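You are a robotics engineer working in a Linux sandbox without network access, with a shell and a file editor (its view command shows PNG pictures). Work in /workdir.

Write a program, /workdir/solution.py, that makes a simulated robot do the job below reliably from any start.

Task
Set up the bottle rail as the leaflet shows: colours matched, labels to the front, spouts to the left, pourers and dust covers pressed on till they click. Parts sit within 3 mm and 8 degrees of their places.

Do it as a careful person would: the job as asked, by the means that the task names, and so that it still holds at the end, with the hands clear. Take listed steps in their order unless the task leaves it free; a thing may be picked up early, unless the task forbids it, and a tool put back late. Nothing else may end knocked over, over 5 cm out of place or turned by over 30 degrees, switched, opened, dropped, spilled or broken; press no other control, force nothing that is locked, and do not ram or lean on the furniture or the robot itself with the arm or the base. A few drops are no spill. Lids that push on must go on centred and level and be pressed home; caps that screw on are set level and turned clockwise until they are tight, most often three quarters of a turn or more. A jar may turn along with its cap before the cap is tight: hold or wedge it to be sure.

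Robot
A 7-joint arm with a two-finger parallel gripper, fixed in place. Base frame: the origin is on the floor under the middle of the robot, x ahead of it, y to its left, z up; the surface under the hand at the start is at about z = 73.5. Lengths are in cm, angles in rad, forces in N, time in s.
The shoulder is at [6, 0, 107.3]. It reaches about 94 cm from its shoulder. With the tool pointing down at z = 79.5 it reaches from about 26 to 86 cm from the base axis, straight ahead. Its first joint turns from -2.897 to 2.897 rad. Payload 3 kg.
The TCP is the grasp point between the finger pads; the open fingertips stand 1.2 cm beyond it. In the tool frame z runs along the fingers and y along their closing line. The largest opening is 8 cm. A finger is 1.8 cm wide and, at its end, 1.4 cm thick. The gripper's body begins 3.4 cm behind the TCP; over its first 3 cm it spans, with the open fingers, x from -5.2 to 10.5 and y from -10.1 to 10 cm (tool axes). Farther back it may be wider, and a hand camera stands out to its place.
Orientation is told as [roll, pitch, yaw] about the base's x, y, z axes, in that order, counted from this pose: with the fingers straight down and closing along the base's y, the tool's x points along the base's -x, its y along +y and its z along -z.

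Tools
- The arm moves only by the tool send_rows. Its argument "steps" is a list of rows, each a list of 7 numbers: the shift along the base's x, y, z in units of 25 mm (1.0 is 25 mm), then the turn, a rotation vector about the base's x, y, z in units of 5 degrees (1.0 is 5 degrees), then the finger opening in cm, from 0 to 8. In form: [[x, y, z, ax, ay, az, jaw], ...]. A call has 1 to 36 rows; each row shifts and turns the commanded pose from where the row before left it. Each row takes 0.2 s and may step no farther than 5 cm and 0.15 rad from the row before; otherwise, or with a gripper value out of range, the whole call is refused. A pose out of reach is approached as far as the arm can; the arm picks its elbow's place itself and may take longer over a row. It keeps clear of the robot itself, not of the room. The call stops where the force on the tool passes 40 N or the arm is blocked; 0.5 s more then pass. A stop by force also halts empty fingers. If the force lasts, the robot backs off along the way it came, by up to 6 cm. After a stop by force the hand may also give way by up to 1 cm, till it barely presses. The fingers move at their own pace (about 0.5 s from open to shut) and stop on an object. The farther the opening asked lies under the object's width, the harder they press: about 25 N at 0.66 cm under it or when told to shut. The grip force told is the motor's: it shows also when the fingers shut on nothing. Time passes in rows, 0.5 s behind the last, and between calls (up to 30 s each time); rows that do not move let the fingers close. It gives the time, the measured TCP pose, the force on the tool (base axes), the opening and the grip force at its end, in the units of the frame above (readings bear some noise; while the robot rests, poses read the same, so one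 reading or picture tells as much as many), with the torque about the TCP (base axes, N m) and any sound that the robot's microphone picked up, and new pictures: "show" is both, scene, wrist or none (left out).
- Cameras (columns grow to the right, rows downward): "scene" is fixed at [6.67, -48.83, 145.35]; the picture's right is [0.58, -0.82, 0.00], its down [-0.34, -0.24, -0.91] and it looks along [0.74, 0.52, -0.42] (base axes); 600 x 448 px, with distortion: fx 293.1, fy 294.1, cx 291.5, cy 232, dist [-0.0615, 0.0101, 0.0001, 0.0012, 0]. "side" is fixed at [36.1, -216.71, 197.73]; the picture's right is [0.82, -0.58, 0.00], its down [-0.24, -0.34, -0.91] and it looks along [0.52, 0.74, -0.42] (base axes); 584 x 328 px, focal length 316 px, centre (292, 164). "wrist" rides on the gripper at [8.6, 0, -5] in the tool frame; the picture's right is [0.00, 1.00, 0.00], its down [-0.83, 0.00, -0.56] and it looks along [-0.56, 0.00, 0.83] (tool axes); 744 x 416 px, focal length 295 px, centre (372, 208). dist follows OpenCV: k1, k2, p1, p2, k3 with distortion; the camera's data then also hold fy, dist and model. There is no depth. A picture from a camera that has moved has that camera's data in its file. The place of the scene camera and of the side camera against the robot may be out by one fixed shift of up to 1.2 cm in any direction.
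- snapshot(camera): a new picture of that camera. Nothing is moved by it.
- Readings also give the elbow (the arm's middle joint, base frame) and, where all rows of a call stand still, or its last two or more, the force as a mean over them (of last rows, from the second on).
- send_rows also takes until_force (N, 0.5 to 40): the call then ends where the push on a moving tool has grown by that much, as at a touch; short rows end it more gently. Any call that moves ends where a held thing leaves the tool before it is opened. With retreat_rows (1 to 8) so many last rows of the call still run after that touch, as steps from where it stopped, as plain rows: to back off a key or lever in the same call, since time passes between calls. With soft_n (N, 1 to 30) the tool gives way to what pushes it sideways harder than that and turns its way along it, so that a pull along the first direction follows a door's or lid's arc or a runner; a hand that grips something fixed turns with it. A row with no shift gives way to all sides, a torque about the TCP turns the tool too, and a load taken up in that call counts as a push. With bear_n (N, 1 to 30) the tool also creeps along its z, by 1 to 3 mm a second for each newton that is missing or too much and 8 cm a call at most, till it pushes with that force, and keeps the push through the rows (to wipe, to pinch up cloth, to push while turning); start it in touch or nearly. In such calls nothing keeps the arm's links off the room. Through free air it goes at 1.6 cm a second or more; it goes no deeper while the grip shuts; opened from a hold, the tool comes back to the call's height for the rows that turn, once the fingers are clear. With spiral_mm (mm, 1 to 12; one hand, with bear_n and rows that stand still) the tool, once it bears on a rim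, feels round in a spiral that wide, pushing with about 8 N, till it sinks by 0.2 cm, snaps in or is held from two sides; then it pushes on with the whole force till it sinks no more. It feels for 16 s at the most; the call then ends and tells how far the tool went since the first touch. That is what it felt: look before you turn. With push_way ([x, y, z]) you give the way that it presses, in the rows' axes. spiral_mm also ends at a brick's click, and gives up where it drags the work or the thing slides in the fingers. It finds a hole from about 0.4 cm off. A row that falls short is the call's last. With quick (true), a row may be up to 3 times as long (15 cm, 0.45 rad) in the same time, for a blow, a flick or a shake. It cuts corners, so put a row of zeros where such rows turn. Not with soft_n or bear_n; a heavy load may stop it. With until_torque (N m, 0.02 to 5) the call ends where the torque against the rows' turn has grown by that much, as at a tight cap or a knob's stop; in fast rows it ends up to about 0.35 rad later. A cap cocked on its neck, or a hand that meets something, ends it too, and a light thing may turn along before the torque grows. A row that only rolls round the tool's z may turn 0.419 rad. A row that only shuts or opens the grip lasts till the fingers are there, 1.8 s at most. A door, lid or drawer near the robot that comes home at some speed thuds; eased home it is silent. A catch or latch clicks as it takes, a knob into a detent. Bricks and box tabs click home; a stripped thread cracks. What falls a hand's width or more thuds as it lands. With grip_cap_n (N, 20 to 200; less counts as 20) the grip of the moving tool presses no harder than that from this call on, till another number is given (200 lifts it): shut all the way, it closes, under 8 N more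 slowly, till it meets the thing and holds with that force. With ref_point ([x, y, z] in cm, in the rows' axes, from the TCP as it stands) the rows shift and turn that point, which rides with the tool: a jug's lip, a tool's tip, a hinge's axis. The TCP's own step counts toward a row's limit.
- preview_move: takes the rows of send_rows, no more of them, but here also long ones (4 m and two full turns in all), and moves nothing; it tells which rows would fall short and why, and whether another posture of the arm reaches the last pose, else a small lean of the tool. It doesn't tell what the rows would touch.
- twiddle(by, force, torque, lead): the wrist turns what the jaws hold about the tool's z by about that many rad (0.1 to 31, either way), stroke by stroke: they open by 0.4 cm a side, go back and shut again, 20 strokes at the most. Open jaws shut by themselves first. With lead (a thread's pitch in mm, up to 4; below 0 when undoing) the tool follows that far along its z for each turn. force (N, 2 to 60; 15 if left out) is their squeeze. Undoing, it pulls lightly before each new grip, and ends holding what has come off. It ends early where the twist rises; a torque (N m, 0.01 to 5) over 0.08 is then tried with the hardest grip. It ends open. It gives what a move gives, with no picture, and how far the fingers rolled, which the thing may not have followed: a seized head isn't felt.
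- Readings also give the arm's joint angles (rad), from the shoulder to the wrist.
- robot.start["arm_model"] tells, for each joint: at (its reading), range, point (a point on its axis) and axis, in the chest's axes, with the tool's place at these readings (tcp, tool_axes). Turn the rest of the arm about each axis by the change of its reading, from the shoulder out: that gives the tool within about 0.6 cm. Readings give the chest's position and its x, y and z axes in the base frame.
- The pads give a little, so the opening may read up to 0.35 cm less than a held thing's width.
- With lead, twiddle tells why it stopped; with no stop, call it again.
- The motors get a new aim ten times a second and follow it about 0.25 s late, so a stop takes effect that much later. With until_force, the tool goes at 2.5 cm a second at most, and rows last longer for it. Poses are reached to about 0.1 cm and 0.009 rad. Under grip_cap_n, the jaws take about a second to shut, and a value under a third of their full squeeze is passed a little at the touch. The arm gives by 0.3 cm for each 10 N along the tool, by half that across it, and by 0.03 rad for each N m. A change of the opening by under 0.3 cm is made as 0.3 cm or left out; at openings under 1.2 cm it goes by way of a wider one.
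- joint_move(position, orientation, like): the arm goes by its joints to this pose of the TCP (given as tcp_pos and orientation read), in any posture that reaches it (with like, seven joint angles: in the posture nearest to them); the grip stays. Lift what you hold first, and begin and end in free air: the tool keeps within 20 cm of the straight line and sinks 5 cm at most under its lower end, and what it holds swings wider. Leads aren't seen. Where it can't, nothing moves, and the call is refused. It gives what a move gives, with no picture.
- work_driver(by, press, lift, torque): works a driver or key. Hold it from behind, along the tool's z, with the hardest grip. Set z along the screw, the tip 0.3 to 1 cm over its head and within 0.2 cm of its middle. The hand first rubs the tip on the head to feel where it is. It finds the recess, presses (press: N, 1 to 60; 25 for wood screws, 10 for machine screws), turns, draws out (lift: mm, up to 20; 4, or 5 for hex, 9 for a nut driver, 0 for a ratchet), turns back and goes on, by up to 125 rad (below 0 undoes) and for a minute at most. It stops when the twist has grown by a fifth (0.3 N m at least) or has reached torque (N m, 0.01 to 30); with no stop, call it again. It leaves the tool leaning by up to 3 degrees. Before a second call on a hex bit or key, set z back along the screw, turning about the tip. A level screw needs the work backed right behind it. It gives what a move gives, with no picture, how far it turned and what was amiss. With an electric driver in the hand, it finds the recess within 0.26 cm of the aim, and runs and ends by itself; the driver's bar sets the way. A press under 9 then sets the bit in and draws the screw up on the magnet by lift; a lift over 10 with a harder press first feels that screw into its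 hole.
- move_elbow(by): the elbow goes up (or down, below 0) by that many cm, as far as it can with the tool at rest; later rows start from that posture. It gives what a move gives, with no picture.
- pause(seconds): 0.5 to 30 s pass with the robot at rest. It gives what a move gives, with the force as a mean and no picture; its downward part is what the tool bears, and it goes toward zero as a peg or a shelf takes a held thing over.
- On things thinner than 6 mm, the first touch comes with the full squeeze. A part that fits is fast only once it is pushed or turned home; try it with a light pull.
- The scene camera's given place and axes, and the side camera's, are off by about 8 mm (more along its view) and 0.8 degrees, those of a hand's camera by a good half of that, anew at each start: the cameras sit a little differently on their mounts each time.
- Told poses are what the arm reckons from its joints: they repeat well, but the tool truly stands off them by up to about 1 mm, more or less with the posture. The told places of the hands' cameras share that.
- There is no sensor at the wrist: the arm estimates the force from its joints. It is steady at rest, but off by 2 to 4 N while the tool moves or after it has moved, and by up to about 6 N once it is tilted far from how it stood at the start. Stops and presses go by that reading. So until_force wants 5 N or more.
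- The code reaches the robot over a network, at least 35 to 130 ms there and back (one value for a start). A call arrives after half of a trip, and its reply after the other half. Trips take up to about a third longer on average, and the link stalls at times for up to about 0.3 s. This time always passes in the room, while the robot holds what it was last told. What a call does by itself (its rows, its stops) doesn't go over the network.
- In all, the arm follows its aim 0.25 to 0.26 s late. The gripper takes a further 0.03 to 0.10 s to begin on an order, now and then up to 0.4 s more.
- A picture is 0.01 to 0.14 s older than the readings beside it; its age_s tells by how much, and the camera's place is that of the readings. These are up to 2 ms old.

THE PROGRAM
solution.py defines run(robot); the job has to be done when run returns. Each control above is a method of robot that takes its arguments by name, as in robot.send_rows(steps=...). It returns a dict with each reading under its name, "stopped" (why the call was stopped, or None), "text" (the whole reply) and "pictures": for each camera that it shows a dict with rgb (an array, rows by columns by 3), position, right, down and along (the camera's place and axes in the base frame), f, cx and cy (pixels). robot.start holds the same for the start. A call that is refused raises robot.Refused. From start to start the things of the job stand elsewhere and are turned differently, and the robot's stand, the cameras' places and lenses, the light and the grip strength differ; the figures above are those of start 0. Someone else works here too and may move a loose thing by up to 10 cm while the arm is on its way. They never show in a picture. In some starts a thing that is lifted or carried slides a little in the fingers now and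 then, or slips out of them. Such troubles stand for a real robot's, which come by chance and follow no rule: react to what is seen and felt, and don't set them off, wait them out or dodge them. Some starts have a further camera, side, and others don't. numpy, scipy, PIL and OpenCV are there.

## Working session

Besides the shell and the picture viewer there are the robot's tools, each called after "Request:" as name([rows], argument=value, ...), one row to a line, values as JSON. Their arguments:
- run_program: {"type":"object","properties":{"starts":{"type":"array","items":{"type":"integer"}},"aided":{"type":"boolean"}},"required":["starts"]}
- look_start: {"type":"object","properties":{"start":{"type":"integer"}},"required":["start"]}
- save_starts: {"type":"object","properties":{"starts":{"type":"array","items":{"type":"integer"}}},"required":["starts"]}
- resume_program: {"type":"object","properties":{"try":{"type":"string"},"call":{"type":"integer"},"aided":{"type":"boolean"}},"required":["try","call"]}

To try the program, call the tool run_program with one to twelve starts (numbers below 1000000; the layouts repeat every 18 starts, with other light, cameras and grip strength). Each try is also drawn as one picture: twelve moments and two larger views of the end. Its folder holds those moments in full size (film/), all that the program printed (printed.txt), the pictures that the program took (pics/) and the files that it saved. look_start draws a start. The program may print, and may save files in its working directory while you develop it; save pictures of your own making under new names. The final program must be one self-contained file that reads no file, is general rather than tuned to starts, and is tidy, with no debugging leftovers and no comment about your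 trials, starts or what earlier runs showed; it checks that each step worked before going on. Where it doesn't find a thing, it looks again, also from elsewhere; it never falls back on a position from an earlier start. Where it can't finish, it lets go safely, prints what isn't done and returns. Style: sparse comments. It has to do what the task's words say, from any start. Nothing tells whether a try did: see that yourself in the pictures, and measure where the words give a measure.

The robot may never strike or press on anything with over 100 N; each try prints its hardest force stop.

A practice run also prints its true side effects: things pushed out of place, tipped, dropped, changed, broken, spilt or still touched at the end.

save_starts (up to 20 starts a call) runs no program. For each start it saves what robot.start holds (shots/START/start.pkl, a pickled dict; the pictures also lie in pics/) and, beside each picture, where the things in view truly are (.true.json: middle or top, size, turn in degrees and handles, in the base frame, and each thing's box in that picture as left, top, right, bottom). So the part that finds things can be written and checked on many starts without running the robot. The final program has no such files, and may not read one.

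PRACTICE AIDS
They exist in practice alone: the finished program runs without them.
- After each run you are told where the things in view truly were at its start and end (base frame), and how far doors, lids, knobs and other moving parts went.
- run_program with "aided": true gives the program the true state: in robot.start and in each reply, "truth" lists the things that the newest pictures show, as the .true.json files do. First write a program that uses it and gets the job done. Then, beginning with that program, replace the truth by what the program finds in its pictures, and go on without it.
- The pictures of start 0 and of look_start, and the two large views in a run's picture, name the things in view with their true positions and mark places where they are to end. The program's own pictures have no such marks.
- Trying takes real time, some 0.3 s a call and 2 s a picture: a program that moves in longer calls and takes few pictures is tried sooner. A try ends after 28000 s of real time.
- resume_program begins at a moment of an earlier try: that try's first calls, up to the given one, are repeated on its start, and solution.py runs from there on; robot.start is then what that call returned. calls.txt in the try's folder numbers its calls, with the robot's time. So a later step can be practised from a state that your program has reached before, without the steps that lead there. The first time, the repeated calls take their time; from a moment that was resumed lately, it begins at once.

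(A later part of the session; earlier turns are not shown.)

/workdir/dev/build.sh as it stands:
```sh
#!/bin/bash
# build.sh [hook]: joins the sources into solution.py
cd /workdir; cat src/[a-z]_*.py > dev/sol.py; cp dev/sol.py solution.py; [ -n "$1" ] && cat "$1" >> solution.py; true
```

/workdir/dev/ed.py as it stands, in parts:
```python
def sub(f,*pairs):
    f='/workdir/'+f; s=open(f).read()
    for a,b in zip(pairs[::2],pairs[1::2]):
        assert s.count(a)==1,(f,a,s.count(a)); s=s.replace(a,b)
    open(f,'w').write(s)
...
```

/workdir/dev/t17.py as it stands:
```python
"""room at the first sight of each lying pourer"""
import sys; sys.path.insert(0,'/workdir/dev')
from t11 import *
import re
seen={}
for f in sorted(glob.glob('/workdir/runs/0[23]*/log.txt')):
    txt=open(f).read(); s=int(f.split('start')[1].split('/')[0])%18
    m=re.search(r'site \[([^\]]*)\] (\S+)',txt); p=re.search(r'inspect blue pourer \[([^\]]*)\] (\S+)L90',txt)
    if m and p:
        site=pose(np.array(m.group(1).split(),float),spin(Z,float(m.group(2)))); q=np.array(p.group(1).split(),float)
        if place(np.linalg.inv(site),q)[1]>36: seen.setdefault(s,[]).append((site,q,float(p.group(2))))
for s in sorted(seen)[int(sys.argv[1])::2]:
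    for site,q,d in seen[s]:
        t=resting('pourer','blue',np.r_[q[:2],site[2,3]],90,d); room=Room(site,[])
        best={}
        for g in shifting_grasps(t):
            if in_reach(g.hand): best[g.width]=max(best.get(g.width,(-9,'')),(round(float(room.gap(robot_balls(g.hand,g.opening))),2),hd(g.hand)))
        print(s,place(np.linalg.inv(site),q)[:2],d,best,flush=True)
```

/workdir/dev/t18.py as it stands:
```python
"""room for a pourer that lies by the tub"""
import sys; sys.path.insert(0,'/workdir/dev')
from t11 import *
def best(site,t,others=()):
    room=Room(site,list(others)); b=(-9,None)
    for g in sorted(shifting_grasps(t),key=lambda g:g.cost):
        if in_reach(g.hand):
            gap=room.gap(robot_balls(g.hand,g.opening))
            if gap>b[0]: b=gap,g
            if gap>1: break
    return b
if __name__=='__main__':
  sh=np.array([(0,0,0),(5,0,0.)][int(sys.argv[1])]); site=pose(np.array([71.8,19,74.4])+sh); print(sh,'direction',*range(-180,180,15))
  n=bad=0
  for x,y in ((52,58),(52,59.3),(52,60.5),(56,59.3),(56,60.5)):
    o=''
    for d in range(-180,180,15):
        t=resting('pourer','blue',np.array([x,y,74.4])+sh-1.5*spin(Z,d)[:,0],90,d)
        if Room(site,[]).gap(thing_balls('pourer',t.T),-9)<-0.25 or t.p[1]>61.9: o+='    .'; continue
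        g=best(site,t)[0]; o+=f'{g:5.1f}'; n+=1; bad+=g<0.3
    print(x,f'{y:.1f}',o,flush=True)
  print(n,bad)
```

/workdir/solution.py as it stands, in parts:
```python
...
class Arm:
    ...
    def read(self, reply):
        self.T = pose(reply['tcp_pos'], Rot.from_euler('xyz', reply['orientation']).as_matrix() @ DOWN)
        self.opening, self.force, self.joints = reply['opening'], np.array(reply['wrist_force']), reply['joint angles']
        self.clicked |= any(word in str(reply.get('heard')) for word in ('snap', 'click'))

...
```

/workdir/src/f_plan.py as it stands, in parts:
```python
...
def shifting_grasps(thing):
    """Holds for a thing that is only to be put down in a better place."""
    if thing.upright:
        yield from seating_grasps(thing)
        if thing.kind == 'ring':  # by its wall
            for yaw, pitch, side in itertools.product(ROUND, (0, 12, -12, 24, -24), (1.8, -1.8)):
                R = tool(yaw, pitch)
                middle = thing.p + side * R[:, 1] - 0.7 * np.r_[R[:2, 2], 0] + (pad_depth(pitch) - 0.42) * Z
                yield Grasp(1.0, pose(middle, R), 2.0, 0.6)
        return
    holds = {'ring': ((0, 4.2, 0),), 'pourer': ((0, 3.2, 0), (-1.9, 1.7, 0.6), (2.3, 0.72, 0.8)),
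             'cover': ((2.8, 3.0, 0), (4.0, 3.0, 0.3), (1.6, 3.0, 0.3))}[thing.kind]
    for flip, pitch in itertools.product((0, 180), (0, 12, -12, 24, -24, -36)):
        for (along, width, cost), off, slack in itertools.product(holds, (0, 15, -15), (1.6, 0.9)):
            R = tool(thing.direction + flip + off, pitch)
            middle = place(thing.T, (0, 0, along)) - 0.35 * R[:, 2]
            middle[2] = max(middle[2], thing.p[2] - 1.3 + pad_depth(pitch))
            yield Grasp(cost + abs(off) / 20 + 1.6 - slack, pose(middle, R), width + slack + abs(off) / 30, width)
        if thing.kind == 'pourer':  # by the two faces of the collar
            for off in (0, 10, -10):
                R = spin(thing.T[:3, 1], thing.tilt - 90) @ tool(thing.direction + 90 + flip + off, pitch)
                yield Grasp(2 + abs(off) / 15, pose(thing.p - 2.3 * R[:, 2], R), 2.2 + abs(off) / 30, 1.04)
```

```bash
cd /workdir/dev; python - <<'E'
from ed import *
sub('src/f_plan.py',
"""        for (along, width, cost), off, slack in itertools.product(holds, (0, 15, -15), (1.6, 0.9)):
""","""        for (along, width, cost), off, slack in itertools.product(holds, (0, 15, -15, 27, -27), (1.6, 0.9)):
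""",
"""            for off in (0, 10, -10):
""","""            for off in (0, 10, -10, 20, -20):
""")
E
./build.sh; ./par.sh t18.py; ./par.sh t17.py | sort -n | grep "^10\|^16\|^9\|^0"
```

```text
[0 0 0] direction -180 -165 -150 -135 -120 -105 -90 -75 -60 -45 -30 -15 0 15 30 45 60 75 90 105 120 135 150 165
52 58.0   1.1  1.1  1.3  1.2    .    .    .    .    .    .  1.1  1.3  1.1  1.1  1.1    .    .    .    .    .    .    .    .  1.1
52 59.3   1.1  1.9  1.6  0.8  1.1    .    .    .  1.1  1.3  1.7  1.8  1.1  1.2  1.7  1.1  1.2    .    .    .  1.2  1.1  1.1  1.2
52 60.5   1.8  1.2  1.0  1.0    .    .    .    .    .  1.1  1.3  1.2  1.8  1.9  1.9  1.4    .    .    .    .    .  1.2  1.7  1.9
56 59.3   1.1  2.3  1.6  0.9  1.1  1.0  1.3  1.0  1.0  1.0  1.4  2.3  1.1  1.2  1.0  1.1  1.1  1.5  1.5  1.4  1.0  1.4  1.5  1.2
56 60.5   1.8  1.2  1.0  0.7    .    .    .    .    .  1.0  1.0  1.2  1.8  1.9  1.6  1.3    .    .    .    .    .  1.1  1.6  1.9
80 0
[5. 0. 0.] direction -180 -165 -150 -135 -120 -105 -90 -75 -60 -45 -30 -15 0 15 30 45 60 75 90 105 120 135 150 165
52 58.0   1.1  1.1  1.3  1.2    .    .    .    .    .    .  1.1  1.3  1.1  1.1  1.1    .    .    .    .    .    .    .    .  1.1
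52 59.3   1.1  1.9  1.6  0.8  1.1    .    .    .  1.1  1.3  1.7  1.8  1.1  1.2  1.7  1.1  1.2    .    .    .  1.2  1.1  1.1  1.2
52 60.5   1.8  1.2  1.0  1.0    .    .    .    .    .  1.1  1.3  1.2  1.8  1.9  1.9  1.4    .    .    .    .    .  1.2  1.7  1.9
56 59.3   1.1  2.3  1.6  0.9  1.1  1.0  1.3  1.0  1.0  1.0  1.4  2.3  1.1  1.2  1.0  1.1  1.1  1.5  1.5  1.4  1.0  1.3  1.7  1.2
56 60.5   1.8  1.2  1.0  0.7    .    .    .    .    .  1.0  1.0  1.2  1.8  1.9  1.6  1.3    .    .    .    .    .  1.1  1.6  1.9
80 0
0 [-18.3  38.6] -165.0 {3.2: (0.4, 'y222p-36'), 1.7: (-0.13, 'y222p-36'), 0.72: (-1.06, 'y42p-0'), 1.04: (0.95, 'y85p12')}
0 [-18.3  38.6] -165.0 {3.2: (0.4, 'y222p-36'), 1.7: (-0.14, 'y222p-36'), 0.72: (-1.05, 'y42p-0'), 1.04: (0.96, 'y85p12')}
9 [-18.9  40.3] -59.0 {3.2: (0.85, 'y106p24'), 1.7: (0.24, 'y94p24'), 0.72: (0.16, 'y94p-0'), 1.04: (0.89, 'y231p-36')}
9 [-18.9  40.3] -59.0 {3.2: (0.89, 'y106p24'), 1.7: (0.19, 'y94p24'), 0.72: (0.2, 'y94p-0'), 1.04: (0.97, 'y231p-36')}
9 [-18.9  40.3] -60.0 {3.2: (0.79, 'y105p24'), 1.7: (0.21, 'y93p24'), 0.72: (0.21, 'y93p-0'), 1.04: (0.89, 'y230p-36')}
10 [-20.8  43.1] -48.0 {3.2: (-1.17, 'y105p24'), 1.7: (-1.87, 'y105p24'), 0.72: (0.53, 'y105p24'), 1.04: (0.38, 'y242p-36')}
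10 [-21.   42.6] -47.0 {3.2: (-0.7, 'y106p24'), 1.7: (-1.5, 'y106p24'), 0.72: (0.9, 'y106p24'), 1.04: (0.91, 'y243p-36')}
10 [-21.1  42.4] -50.0 {3.2: (-0.45, 'y103p24'), 1.7: (-1.5, 'y103p24'), 0.72: (0.63, 'y103p24'), 1.04: (1.0, 'y240p-36')}
16 [-19.  41.] -65.0 {3.2: (0.7, 'y100p24'), 1.7: (-0.55, 'y88p24'), 0.72: (0.95, 'y88p12'), 1.04: (0.35, 'y225p-36')}
16 [-19.1  41. ] -65.0 {3.2: (0.69, 'y100p24'), 1.7: (-0.51, 'y88p24'), 0.72: (0.92, 'y88p12'), 1.04: (0.39, 'y225p-36')}
```

```bash
cd /workdir && dev/build.sh && wc -l solution.py && awk 'length>120' solution.py | head && python3 -c "import ast;ast.parse(open('solution.py').read())" && grep -n "open(\|pickle\|imwrite\|truth\|np.save" solution.py; md5sum solution.py; ls
```

```text
1372 solution.py
ff6faea6908f29ed71d8cd60e1d30e06  solution.py
dev
pics
runs
shots
solution.py
src
src_v1
src_v2
src_v3
start0
v
```

```bash
cd /workdir && sed -n 1,520p solution.py
```

```text
"""Sets up the bottle rail: bottles, neck rings, pourers, dust covers. Lengths in cm, angles in degrees."""
import collections
import contextlib
import itertools
import math

import cv2
import numpy as np
from scipy.optimize import least_squares
from scipy.spatial.transform import Rotation as Rot

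Y, Z = np.eye(3)[1:]
DOWN = np.diag([-1.0, 1.0, -1.0])
SHOULDER = np.array([6.0, 0.0, 107.3])
UPPER_ARM, FOREARM, WRIST_OFFSET, FLANGE = 32.66, 39.28, 8.8, 20.7
STRETCH = UPPER_ARM + FOREARM
HIGH_UP = ([64.0, 14.0, 112.0], [64.0, 14.0, 116.0], [60.0, 14.0, 116.0], [53.0, 14.0, 117.0])
EASY_POSTURE = [0.25, 0.3, 0.0, 1.5, 0.0, 1.3, 0.25]
CAMERA, CAMERA_WAY = np.array([8.6, 0.0, -5.0]), np.array([-0.56, 0.0, 0.83])
COLOURS = ('green', 'red', 'blue', 'yellow')


# ---------------------------------------------------------------- geometry

def spin(axis, angle):
    return Rot.from_rotvec(np.multiply(axis, angle), degrees=True).as_matrix()


def tool(yaw=0.0, pitch=0.0):
    """Hand orientation. At yaw 0 the camera looks along +x; pitch swings the fingers that way."""
    return spin(Z, yaw) @ spin(Y, -pitch) @ DOWN


def pose(p, R=None):
    T = np.eye(4)
    T[:3, 3] = p
    if R is not None:
        T[:3, :3] = R
    return T


def place(T, points):
    return np.asarray(points, float) @ T[:3, :3].T + T[:3, 3]


def wrap(angle, middle=0.0):
    return (angle - middle + 180) % 360 - 180 + middle


def heading(v):
    return math.degrees(math.atan2(v[1], v[0]))


def norm(v):
    return np.linalg.norm(v, axis=-1)


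def unit(v):
    return v / (norm(v)[..., None] + 1e-12)


def ramp(x, low, high):
    return np.clip((x - low) / (high - low), 0, 1)


def corners(xs, ys, zs):
    return np.array(list(itertools.product(xs, ys, zs)), float)


def distance(a, b):
    """Shift and turn between two poses."""
    return norm(a[:3, 3] - b[:3, 3]), math.degrees(Rot.from_matrix(a[:3, :3].T @ b[:3, :3]).magnitude())


# ---------------------------------------------------------------- pictures

BOARD_TINT = np.array([0.11, 0.0, -0.21], np.float32)
USUAL_GAINS = np.array([0.92, 1.0, 1.13], np.float32)
# hue round the board's own colour, its spread, and the saturation at which the tone begins and is full
TONES = {'red': (0, 40, 0.2, 0.6), 'blue': (118, 35, 0.32, 0.54), 'green': (200, 42, 0.15, 0.45),
         'yellow': (267, 26, 0.16, 0.5), 'grey': (120, 40, 0.07, 0.2)}
DARK_WIDTHS = {'dark': 25, 'dark and near': 75}  # pixels


class View:
    """A wrist picture with its camera."""

    def __init__(self, picture, hand, opening):
        self.rgb = picture['rgb']
        self.hand, self.opening = hand, opening
        self.f = picture['f']
        self.centre = np.array([picture['cx'], picture['cy']]) - 0.5
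        self.size = np.array(self.rgb.shape[1::-1])
        u, _, vt = np.linalg.svd(np.array([picture['right'], picture['down'], picture['along']], float).T)
        self.told = pose(picture['position'], u @ vt)
        self.adjust(np.zeros(6), USUAL_GAINS)

    def adjust(self, mount, gains):
        T = self.told @ pose(mount[3:], Rot.from_rotvec(mount[:3]).as_matrix())
        self.o, self.A, self.gains, self.maps = T[:3, 3], T[:3, :3], gains, {}
        return self

    def px(self, points):
        q = (np.asarray(points, float) - self.o) @ self.A
        return q[..., :2] / np.maximum(q[..., 2:], 0.1) * self.f + self.centre

    def rays(self, uv):
        uv = (np.asarray(uv, float) - self.centre) / self.f
        return unit(uv @ self.A[:, :2].T + self.A[:, 2])

    def on_plane(self, uv, z):
        d = self.rays(uv)
        return self.o + d * (z - self.o[2]) / np.minimum(d[..., 2:], -1e-3)

    def sample(self, name, uv):
        uv = np.asarray(uv, np.float32)
        grid = uv if uv.ndim == 3 else uv.reshape(-1, 1, 2)
        out = cv2.remap(self.packed(name), grid, None, cv2.INTER_LINEAR)
        return out.reshape(uv.shape[:-1] + out.shape[2:]) / np.float32(256)

    def sees(self, points):
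        return self.sample('open', self.px(points).clip(-9, 9999)) > 0.99

    def packed(self, name):
        if name not in self.maps:
            self.maps[name] = (self.make(name) * 256.0).astype(np.uint16)
        return self.maps[name]

    def map(self, name):
        return self.packed(name) / np.float32(256)

    def make(self, name):
        if name == 'image':
            return cv2.GaussianBlur(self.rgb.astype(np.float32), (0, 0), 0.6)
        if name == 'log':
            return np.log(self.map('image') * self.gains + 5)
        if name == 'open':
            mask = np.zeros(self.rgb.shape[:2], np.uint8)
            mask[2:-2, 2:-2] = 1
            w = self.opening / 2
            tip = corners((-1.0, 1.05), (w - 0.1, w + 1.65), (-0.7, 1.3))
            shank = np.r_[corners((-1.1, 1.1), (w + 0.7, w + 1.7), (-0.5,)),
                          corners((-1.4, 1.4), (w + 1.3, w + 3.8), (-3.6,))]
            for part, side in itertools.product((tip, shank), (1, -1)):
                uv = self.px(place(self.hand, part * [1, side, 1]))
                cv2.fillConvexPoly(mask, cv2.convexHull(uv.round().astype(np.int32)), 0)
            return mask
        L = self.make('log')
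        if name in DARK_WIDTHS:
            light = L.max(2)
            around = cv2.morphologyEx(light, cv2.MORPH_CLOSE, np.ones((DARK_WIDTHS[name],) * 2, np.uint8))
            return ramp(around - light, 0.2, 0.8)
        u, v = L[..., 0] - L[..., 1] - BOARD_TINT[0], L[..., 2] - L[..., 1] - BOARD_TINT[2]
        hue, spread, low, high = TONES[name]
        off = abs(wrap(np.degrees(np.arctan2(v, u)) - hue))
        return ramp(np.hypot(u, v), low, high) * ramp(off, spread + 6, spread - 6)


def calibrate(views):
    """Turn and shift of the camera on its mount, from features that the views share."""
    sift = cv2.SIFT_create(contrastThreshold=0.015, enable_precise_upscale=True)
    features = []
    for view in views:
        keys, codes = sift.detectAndCompute(cv2.cvtColor(view.rgb, cv2.COLOR_RGB2GRAY),
                                            view.map('open').astype(np.uint8))
        if len(keys) > 20:
            features.append((view, view.rays([k.pt for k in keys]) @ view.A,
                             np.sqrt(codes / codes.sum(1, keepdims=True))))
    told = np.array([view.told for view, _, _ in features])
    pairs = []
    for (i, (_, a, code_a)), (j, (_, b, code_b)) in itertools.combinations(enumerate(features), 2):
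        if norm(told[i, :3, 3] - told[j, :3, 3]) > 4:
            pairs += [(i, j, *a[m.queryIdx], *b[m.trainIdx]) for m, n in cv2.BFMatcher().knnMatch(code_a, code_b, k=2)
                      if m.distance < 0.75 * n.distance]

    def meet(mount, pairs):
        T = told @ pose(mount[3:], Rot.from_rotvec(mount[:3]).as_matrix())
        Ta, Tb = T[pairs[:, 0].astype(int)], T[pairs[:, 1].astype(int)]
        a = np.einsum('nij,nj->ni', Ta[:, :3, :3], pairs[:, 2:5])
        b = np.einsum('nij,nj->ni', Tb[:, :3, :3], pairs[:, 5:8])
        base = Tb[:, :3, 3] - Ta[:, :3, 3]
        n, ta, tb = np.cross(a, b), np.cross(base, a), np.cross(base, b)
        miss = views[0].f * (base * n).sum(1) / np.hypot(norm(ta), norm(tb))
        return miss, np.minimum((ta * n).sum(1), (tb * n).sum(1)) / ((n * n).sum(1) + 1e-12)

    mount, pairs = np.zeros(6), np.array(pairs).reshape(-1, 8)
    miss, depth = meet(mount, pairs)
    pairs = pairs[(abs(miss) < 25) & (depth > 12) & (depth < 80)]
    key = (pairs[:, 0] * len(views) + pairs[:, 1]).astype(int)
    count = np.bincount(key)[key]
    pairs, weight = pairs[count >= 6], np.minimum(1, np.sqrt(30 / count[count >= 6]))
    if len(pairs) < 100:
        return mount
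    for scale in (3, 1, 0.3):
        def residual(mount):
            miss = meet(mount, pairs)[0] / scale
            return weight * np.sign(miss) * np.sqrt(np.log1p(miss ** 2))
        mount = least_squares(residual, mount, x_scale=[0.01] * 3 + [1] * 3).x
    return mount


# ---------------------------------------------------------------- shapes and their fit to pictures

PITCH = 7.0
LABEL = dict(r=2.7, low=4.85, high=10.0, half=74.5)
SPOUT = np.array([(-0.24, 0, 1.3, 0.4), (-0.24, 0, 2.71, 0.4), (0.74, 0, 4.9, 0.28)])  # foot, knee, tip; radius last
TAG = dict(front=3.35, low=1.07, high=4.12, half=2.9)


class Shape:
    """Surfaces of revolution, each from (r, z) to (r, z), with the tone it shows (or None)."""

    def __init__(self):
        self.faces, self.box = [], np.zeros((0, 3))

    def turned(self, tone, *profile):
        for (r0, z0), (r1, z1) in zip(profile, profile[1:]):
            self.faces.append((tone, r0, z0, r1, z1, np.zeros(3), None))
            r = max(r0, r1)
            self.box = np.r_[self.box, corners((-r, r), (-r, r), (z0, z1))]
        return self

    def patch(self, tone, r, low, high, half, axis=(0, 0, 0)):
        """Part of a cylinder that faces +x and shows from outside only."""
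        self.faces.append((tone, r, low, r, high, np.array(axis, float), math.cos(math.radians(half))))
        back, side = r * math.cos(math.radians(half)), r * math.sin(math.radians(half))
        self.box = np.r_[self.box, corners((back, r), (-side, side), (low, high)) + axis]
        return self

    def cast(self, origin, rays):
        """Distance along each ray to the first face, and that face's number (-1 for none)."""
        depth, face = np.full(len(rays), np.inf), np.full(len(rays), -1)
        dx, dy, dz = rays.T
        for i, (_, r0, z0, r1, z1, axis, cos) in enumerate(self.faces):
            ox, oy, oz = origin - axis
            if z0 == z1:
                t = (z0 - oz) / (dz + 1e-12)
                hits = [(t, abs(np.hypot(ox + t * dx, oy + t * dy) - (r0 + r1) / 2) <= abs(r1 - r0) / 2)]
            else:
                slope = (r1 - r0) / (z1 - z0)
                r, dr = r0 + slope * (oz - z0), slope * dz
                a, b = dx * dx + dy * dy - dr * dr + 1e-12, ox * dx + oy * dy - r * dr
                square = b * b - a * (ox * ox + oy * oy - r * r)
                root, hits = np.sqrt(abs(square)), []
                for t in ((-b - root) / a, (-b + root) / a)[:1 if cos else 2]:
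                    ok = (square > 0) & (abs(oz + t * dz - (z0 + z1) / 2) <= abs(z1 - z0) / 2)
                    hits.append((t, ok & (ox + t * dx >= r0 * cos) if cos else ok))
            for t, ok in hits:
                ok = ok & (t > 0) & (t < depth)
                depth[ok], face[ok] = t[ok], i
        return depth, face


def rail_shape(order):
    """Origin under the rail's middle; its tags face +x and count as patches of very wide cylinders."""
    shape, r = Shape(), 400.0
    for i, colour in enumerate(order):
        shape.patch(colour, r, TAG['low'], TAG['high'], math.degrees(TAG['half'] / r),
                    (TAG['front'] - r, (i - 1.5) * PITCH, 0))
    return shape


def bottle_shape(colour):
    """Origin under the bottle; the label faces +x."""
    return Shape().patch(colour, **LABEL)


def ring_shape(colour):
    return Shape().turned(colour, (1.5, -0.6), (2.08, -0.6), (2.08, 0.6), (1.5, 0.6), (1.5, -0.6))


def pourer_shape(colour, cork=None):
    """Origin in the collar's middle; the spout rises along +z and bends toward +x."""
    return (Shape().turned(cork, (0, -2.03), (0.82, -2.03), (0.82, -0.52))
            .turned(colour, (0.82, -0.52), (1.57, -0.52), (1.57, 0.48), (1.15, 0.48))
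            .turned(None, (1.15, 0.48), (1.15, 0.8), (0.9, 1.1), (0.38, 1.1), (0.36, 2.6)))


def cover_shape(wall=None, top='grey', rim='dark'):
    """Origin in the middle of the open end."""
    return (Shape().turned(rim, (1.35, 0), (1.52, 0), (1.52, 0.56), (1.4, 0.56))
            .turned(wall, (1.4, 0.56), (1.4, 4.85), (1.22, 5.1)).turned(top, (1.22, 5.1), (0, 5.1)))


def outline(shape, T, view):
    """Per tone: points on the edges that the shape should show, their pixels and outward normals."""
    box = view.px(place(T, shape.box))
    low, high = np.maximum(box.min(0) - 4, 0), np.minimum(box.max(0) + 4, view.size - 1)
    if (high - low).min() < 8:
        return
    step = max(1.2, math.sqrt((high - low).prod()) / 50)
    grid = np.stack(np.meshgrid(*(np.arange(a, b, step) for a, b in zip(low, high))), -1)
    origin = (view.o - T[:3, 3]) @ T[:3, :3]
    tones = [face[0] for face in shape.faces] + [None]

    def cast(uv):
        return shape.cast(origin, view.rays(uv) @ T[:3, :3])

    faces = cast(grid.reshape(-1, 2))[1].reshape(grid.shape[:2])
    for tone in sorted(set(tones) - {None}):
        own = np.array([t == tone for t in tones])
        mask = own[faces]
        ends = [(grid[a][mask[a] & ~mask[b]], grid[b][mask[a] & ~mask[b]])
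                for s, t in ((np.s_[1:], np.s_[:-1]), (np.s_[:, 1:], np.s_[:, :-1])) for a, b in ((s, t), (t, s))]
        inner, outer = (np.concatenate(e) for e in zip(*ends))
        if not len(inner):
            continue
        for _ in range(3):
            middle = (inner + outer) / 2
            within = own[cast(middle)[1]][:, None]
            inner, outer = np.where(within, middle, inner), np.where(within, outer, middle)
        uv = (inner + outer) / 2
        depth = cast(np.r_[inner, outer])[0].reshape(2, -1).min(0)
        soft = cv2.GaussianBlur(mask.astype(np.float32), (0, 0), 1.2)
        slope = np.dstack(np.gradient(soft)[::-1])
        normal = -cv2.remap(slope, ((uv - low) / step).astype(np.float32)[:, None], None, cv2.INTER_LINEAR)[:, 0]
        ok = (norm(normal) > 0.03) & (view.sample('open', uv) > 0.99)
        if ok.any():
            yield tone, (view.o + view.rays(uv) * depth[:, None])[ok], uv[ok], unit(normal[ok])


def find_edges(view, tone, uv, normal, reach):
    """How far along each normal the tone ends, in pixels, and how clearly."""
    s = np.arange(-reach - 2, reach + 2.1, 0.5)
    line = uv[:, None] + s[:, None] * normal[:, None]
    total = np.cumsum(view.sample(tone, line), 1)
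    drop = (2 * total[:, 4:-4] - total[:, :-8] - total[:, 8:]) / 4
    s = s[4:-4] + 0.25
    best = (drop * (1 - 0.4 * (s / (reach + 1)) ** 2)).argmax(1)
    shift, clear = s[best], drop[np.arange(len(uv)), best]
    if reach <= 3:
        s = np.arange(-2.5, 2.6, 0.5)
        colours = view.sample('image', uv[:, None] + (shift[:, None] + s)[..., None] * normal[:, None])
        span = colours[:, :1] - colours[:, -1:]
        steps = np.maximum(-(np.diff(colours, axis=1) * span).sum(2), 0) ** 2 + 1e-6
        shift = shift + (steps * (s[1:] - 0.25)).sum(1) / steps.sum(1)
    return shift, clear


def fit(shape, T, views, freedom, reaches=(6, 4, 3, 2), frame=None):
    """Moves the shape onto its edges in the views. freedom: spread of shift and turn, in the frame if given.
    Gives the pose, and how many edge points were expected and how many were met."""
    spread = np.r_[freedom[:3], np.radians(freedom[3:])]
    moved, counts = np.zeros(6), (0, 0)
    for reach in reaches:
        axes, pivot = (np.eye(3), T[:3, 3]) if frame is None else (frame[:3, :3], frame[:3, 3])
        rows = []
        for view in views:
            for tone, points, uv, normal in outline(shape, T, view):
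                shift, clear = find_edges(view, tone, uv, normal, reach)
                q = (points - view.o) @ view.A
                g = np.c_[normal, -(normal * q[:, :2]).sum(1) / q[:, 2]] * view.f / q[:, 2:] @ view.A.T
                rows.append(np.c_[g @ axes, np.cross(points - pivot, g) @ axes, shift, clear])
        if not rows:
            return T, (0, 0)
        rows = np.concatenate(rows)
        J, shift, trust = rows[:, :6] * spread, rows[:, 6], ramp(rows[:, 7], 0.1, 0.5)
        x = np.zeros(6)
        for scale in np.geomspace(reach, reach / 4, 5):
            w = 0.1 * trust / (1 + ((shift - J @ x) / scale) ** 2) ** 2
            x = np.linalg.solve(J.T * w @ J + np.eye(6), J.T * w @ shift - moved)
        moved += x
        turn = Rot.from_rotvec(axes @ (x * spread)[3:]).as_matrix()
        T = pose(pivot + axes @ (x * spread)[:3] - turn @ pivot, turn) @ T
        counts = len(rows), ((abs(shift - J @ x) < max(1.2, reach / 4)) & (trust > 0.4)).sum()
    return T, counts


def merit(counts):
    return counts[1] / (counts[0] + 25)


# ---------------------------------------------------------------- finding things

SLIDE, SLIDE_TURN = (1, 1, 0, 0, 0, 0), (1, 1, 0, 0, 0, 25)
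WIDE = (12, 8, 5, 3, 2)
# How each part can rest: the tilt of its axis, and the height of its origin.
RESTS = {'bottle': {0: 0.0}, 'ring': {0: 0.6, 90: 2.08}, 'pourer': {0: 2.3, 66: 1.64, 90: 1.6, 114: 1.64},
         'cover': {0: 0.0, 90: 1.52}}


class Thing:
    def __init__(self, kind, colour, T, score=0.5, support=0.0):
        self.kind, self.colour, self.T = kind, colour, T
        self.score, self.support, self.sure = score, support, True

    @property
    def p(self):
        return self.T[:3, 3]

    @property
    def tilt(self):
        return math.degrees(math.atan2(norm(self.T[:2, 2]), self.T[2, 2]))

    @property
    def upright(self):
        return self.tilt < 45

    @property
    def direction(self):
        """Where its front faces or, if it lies, where its top points."""
        return heading(self.T[:3, 0 if self.upright else 2])

    @property
    def shape(self):
        if self.kind == 'pourer':
            return pourer_shape(self.colour, None if self.upright else 'dark')
        if self.kind == 'cover':
            return cover_shape() if self.upright else cover_shape('grey', None)
        return {'bottle': bottle_shape, 'ring': ring_shape}[self.kind](self.colour)

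    @property
    def middle(self):
        return place(self.T, self.shape.box.mean(0))

    def refit(self, views, reaches=(6, 4, 3, 2), freedom=None):
        freedom = freedom or (SLIDE_TURN if self.kind == 'bottle' or not self.upright else SLIDE)
        T, counts = fit(self.shape, self.T, views, freedom, reaches)
        return Thing(self.kind, self.colour, T, merit(counts), counts[1] - 0.3 * counts[0])


def resting(kind, colour, ground, tilt=0, direction=0):
    return Thing(kind, colour, pose(ground + RESTS[kind][tilt] * Z, spin(Z, direction) @ spin(Y, tilt)))


def fallen(kind, colour, ground, directions=range(0, 360, 45)):
    return [resting(kind, colour, ground, tilt, a) for tilt in RESTS[kind] if tilt for a in directions]


def blobs(view, tone, z, least=0.8, most=45):
    """Middles of the patches of that tone, taken to lie at height z; sizes in cm2."""
    mask = ((view.map(tone) > 0.5) * view.map('open')).astype(np.uint8)
    _, _, stats, middles = cv2.connectedComponentsWithStats(cv2.morphologyEx(mask, cv2.MORPH_CLOSE, np.ones((5, 5))))
    points = view.on_plane(middles[1:], z)
    depth = (points - view.o) @ view.A[:, 2]
    area = stats[1:, cv2.CC_STAT_AREA] * (depth / view.f) ** 2
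    return points[(area > least) & (area < most) & (stats[1:, cv2.CC_STAT_AREA] > 25) & (norm(points - view.o) < 48)]


def seeds(views, tone, z, within, gap=1.5, **sizes):
    groups = []
    for point in (p for view in views for p in blobs(view, tone, z, **sizes) if within(p)):
        near = [g for g in groups if norm(np.mean(g, 0) - point) < gap]
        if near:
            near[0].append(point)
        else:
            groups.append([point])
    return [np.mean(g, 0) for g in groups]


def nearest(views, point, count):
    seeing = [v for v in views if v.sees(point + corners((-1, 1), (-1, 1), (0,))).mean() > 0.7]
    return sorted(seeing, key=lambda v: norm(v.o - point))[:count]


def settle(guesses, views, count=4, keep=3):
    """Fits a few guesses at one thing roughly, the best of them finely, and gives the winner."""
    views = nearest(views, np.mean([g.middle for g in guesses], 0), count)
    rough = sorted((g.refit(views, WIDE[:2]) for g in guesses), key=lambda g: -g.support)
    return max((g.refit(views, WIDE[1:]) for g in rough[:keep]), key=lambda g: g.support)


def find_rail(views, floor):
    """The rail's pose, the order of its tags, and the score."""
    best = None, None, 0.0
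    for view in views:
        for tags in itertools.product(*(blobs(view, c, floor + 2.6, least=2.5) for c in COLOURS)):
            order = np.argsort([-p[1] for p in tags])
            tags = np.array(tags)[order]
            along = (tags[3] - tags[0]) / 3
            if abs(norm(along) - PITCH) < 1.0 and norm(np.diff(tags, axis=0) - along).max() < 1.2:
                R = spin(Z, heading(along) - 90)
                names = [COLOURS[i] for i in order]
                T = pose([*(tags.mean(0) - TAG['front'] * R[:, 0])[:2], floor], R)
                T, counts = fit(rail_shape(names), T, [view], (1, 1, 1, 0, 0, 5), WIDE)
                if merit(counts) > best[2]:
                    best = T, names, merit(counts)
    return best


def distinct(things, area):
    """The things that were seen well, best first, without those that overlap a better one."""
    kept = []
    for thing in sorted(things, key=lambda t: -t.score):
        if thing.score > 0.36 and area.holds(thing.p) and all(norm(thing.middle - t.middle) > 2.6 for t in kept):
            kept.append(thing)
    return kept


def find_bottles(views, colour, area):
    found = []
    for p in seeds(views, colour, area.level + 7.4, area.holds, gap=2.5, least=2):
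        guesses = [resting('bottle', colour, area.under(p - 2.3 * spin(Z, a)[:, 0]), 0, a) for a in range(0, 360, 45)]
        found.append(settle(guesses, views, 5))
    return sorted((t for t in found if t.score > 0.36 and area.holds(t.p)), key=lambda t: -t.support)


def find_rings_and_pourers(views, colour, area):
    found = []
    for p in seeds(views, colour, area.level + 1.4, area.holds):
        here = [settle([resting(kind, colour, area.under(p))], views) for kind in ('ring', 'pourer')]
        for kind, enough in (('pourer', 0.7), ('ring', 0.45)):
            if max(t.score for t in here) < enough:
                here.append(settle(fallen(kind, colour, area.under(p)), views))
        found += here
    return distinct(found, area)


def find_covers(views, area):
    found = [settle([resting('cover', None, area.under(p))], views)
             for p in seeds(views, 'grey', area.level + 4.6, area.holds, gap=1.0, least=2.5)]
    for p in seeds(views, 'grey', area.level + 2.0, area.holds, least=4):
        if all(norm(t.p - p) > 3 for t in found if t.score > 0.5):
            found.append(settle([resting('cover', None, area.under(p) - 2.8 * spin(Z, a)[:, 0], 90, a)
                                 for a in range(0, 360, 45)], views))
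    return distinct(found, area)


def spout_match(view, p, angles):
    """How well the outline of an upright pourer's spout shows in the view, for each way that it might bend."""
```

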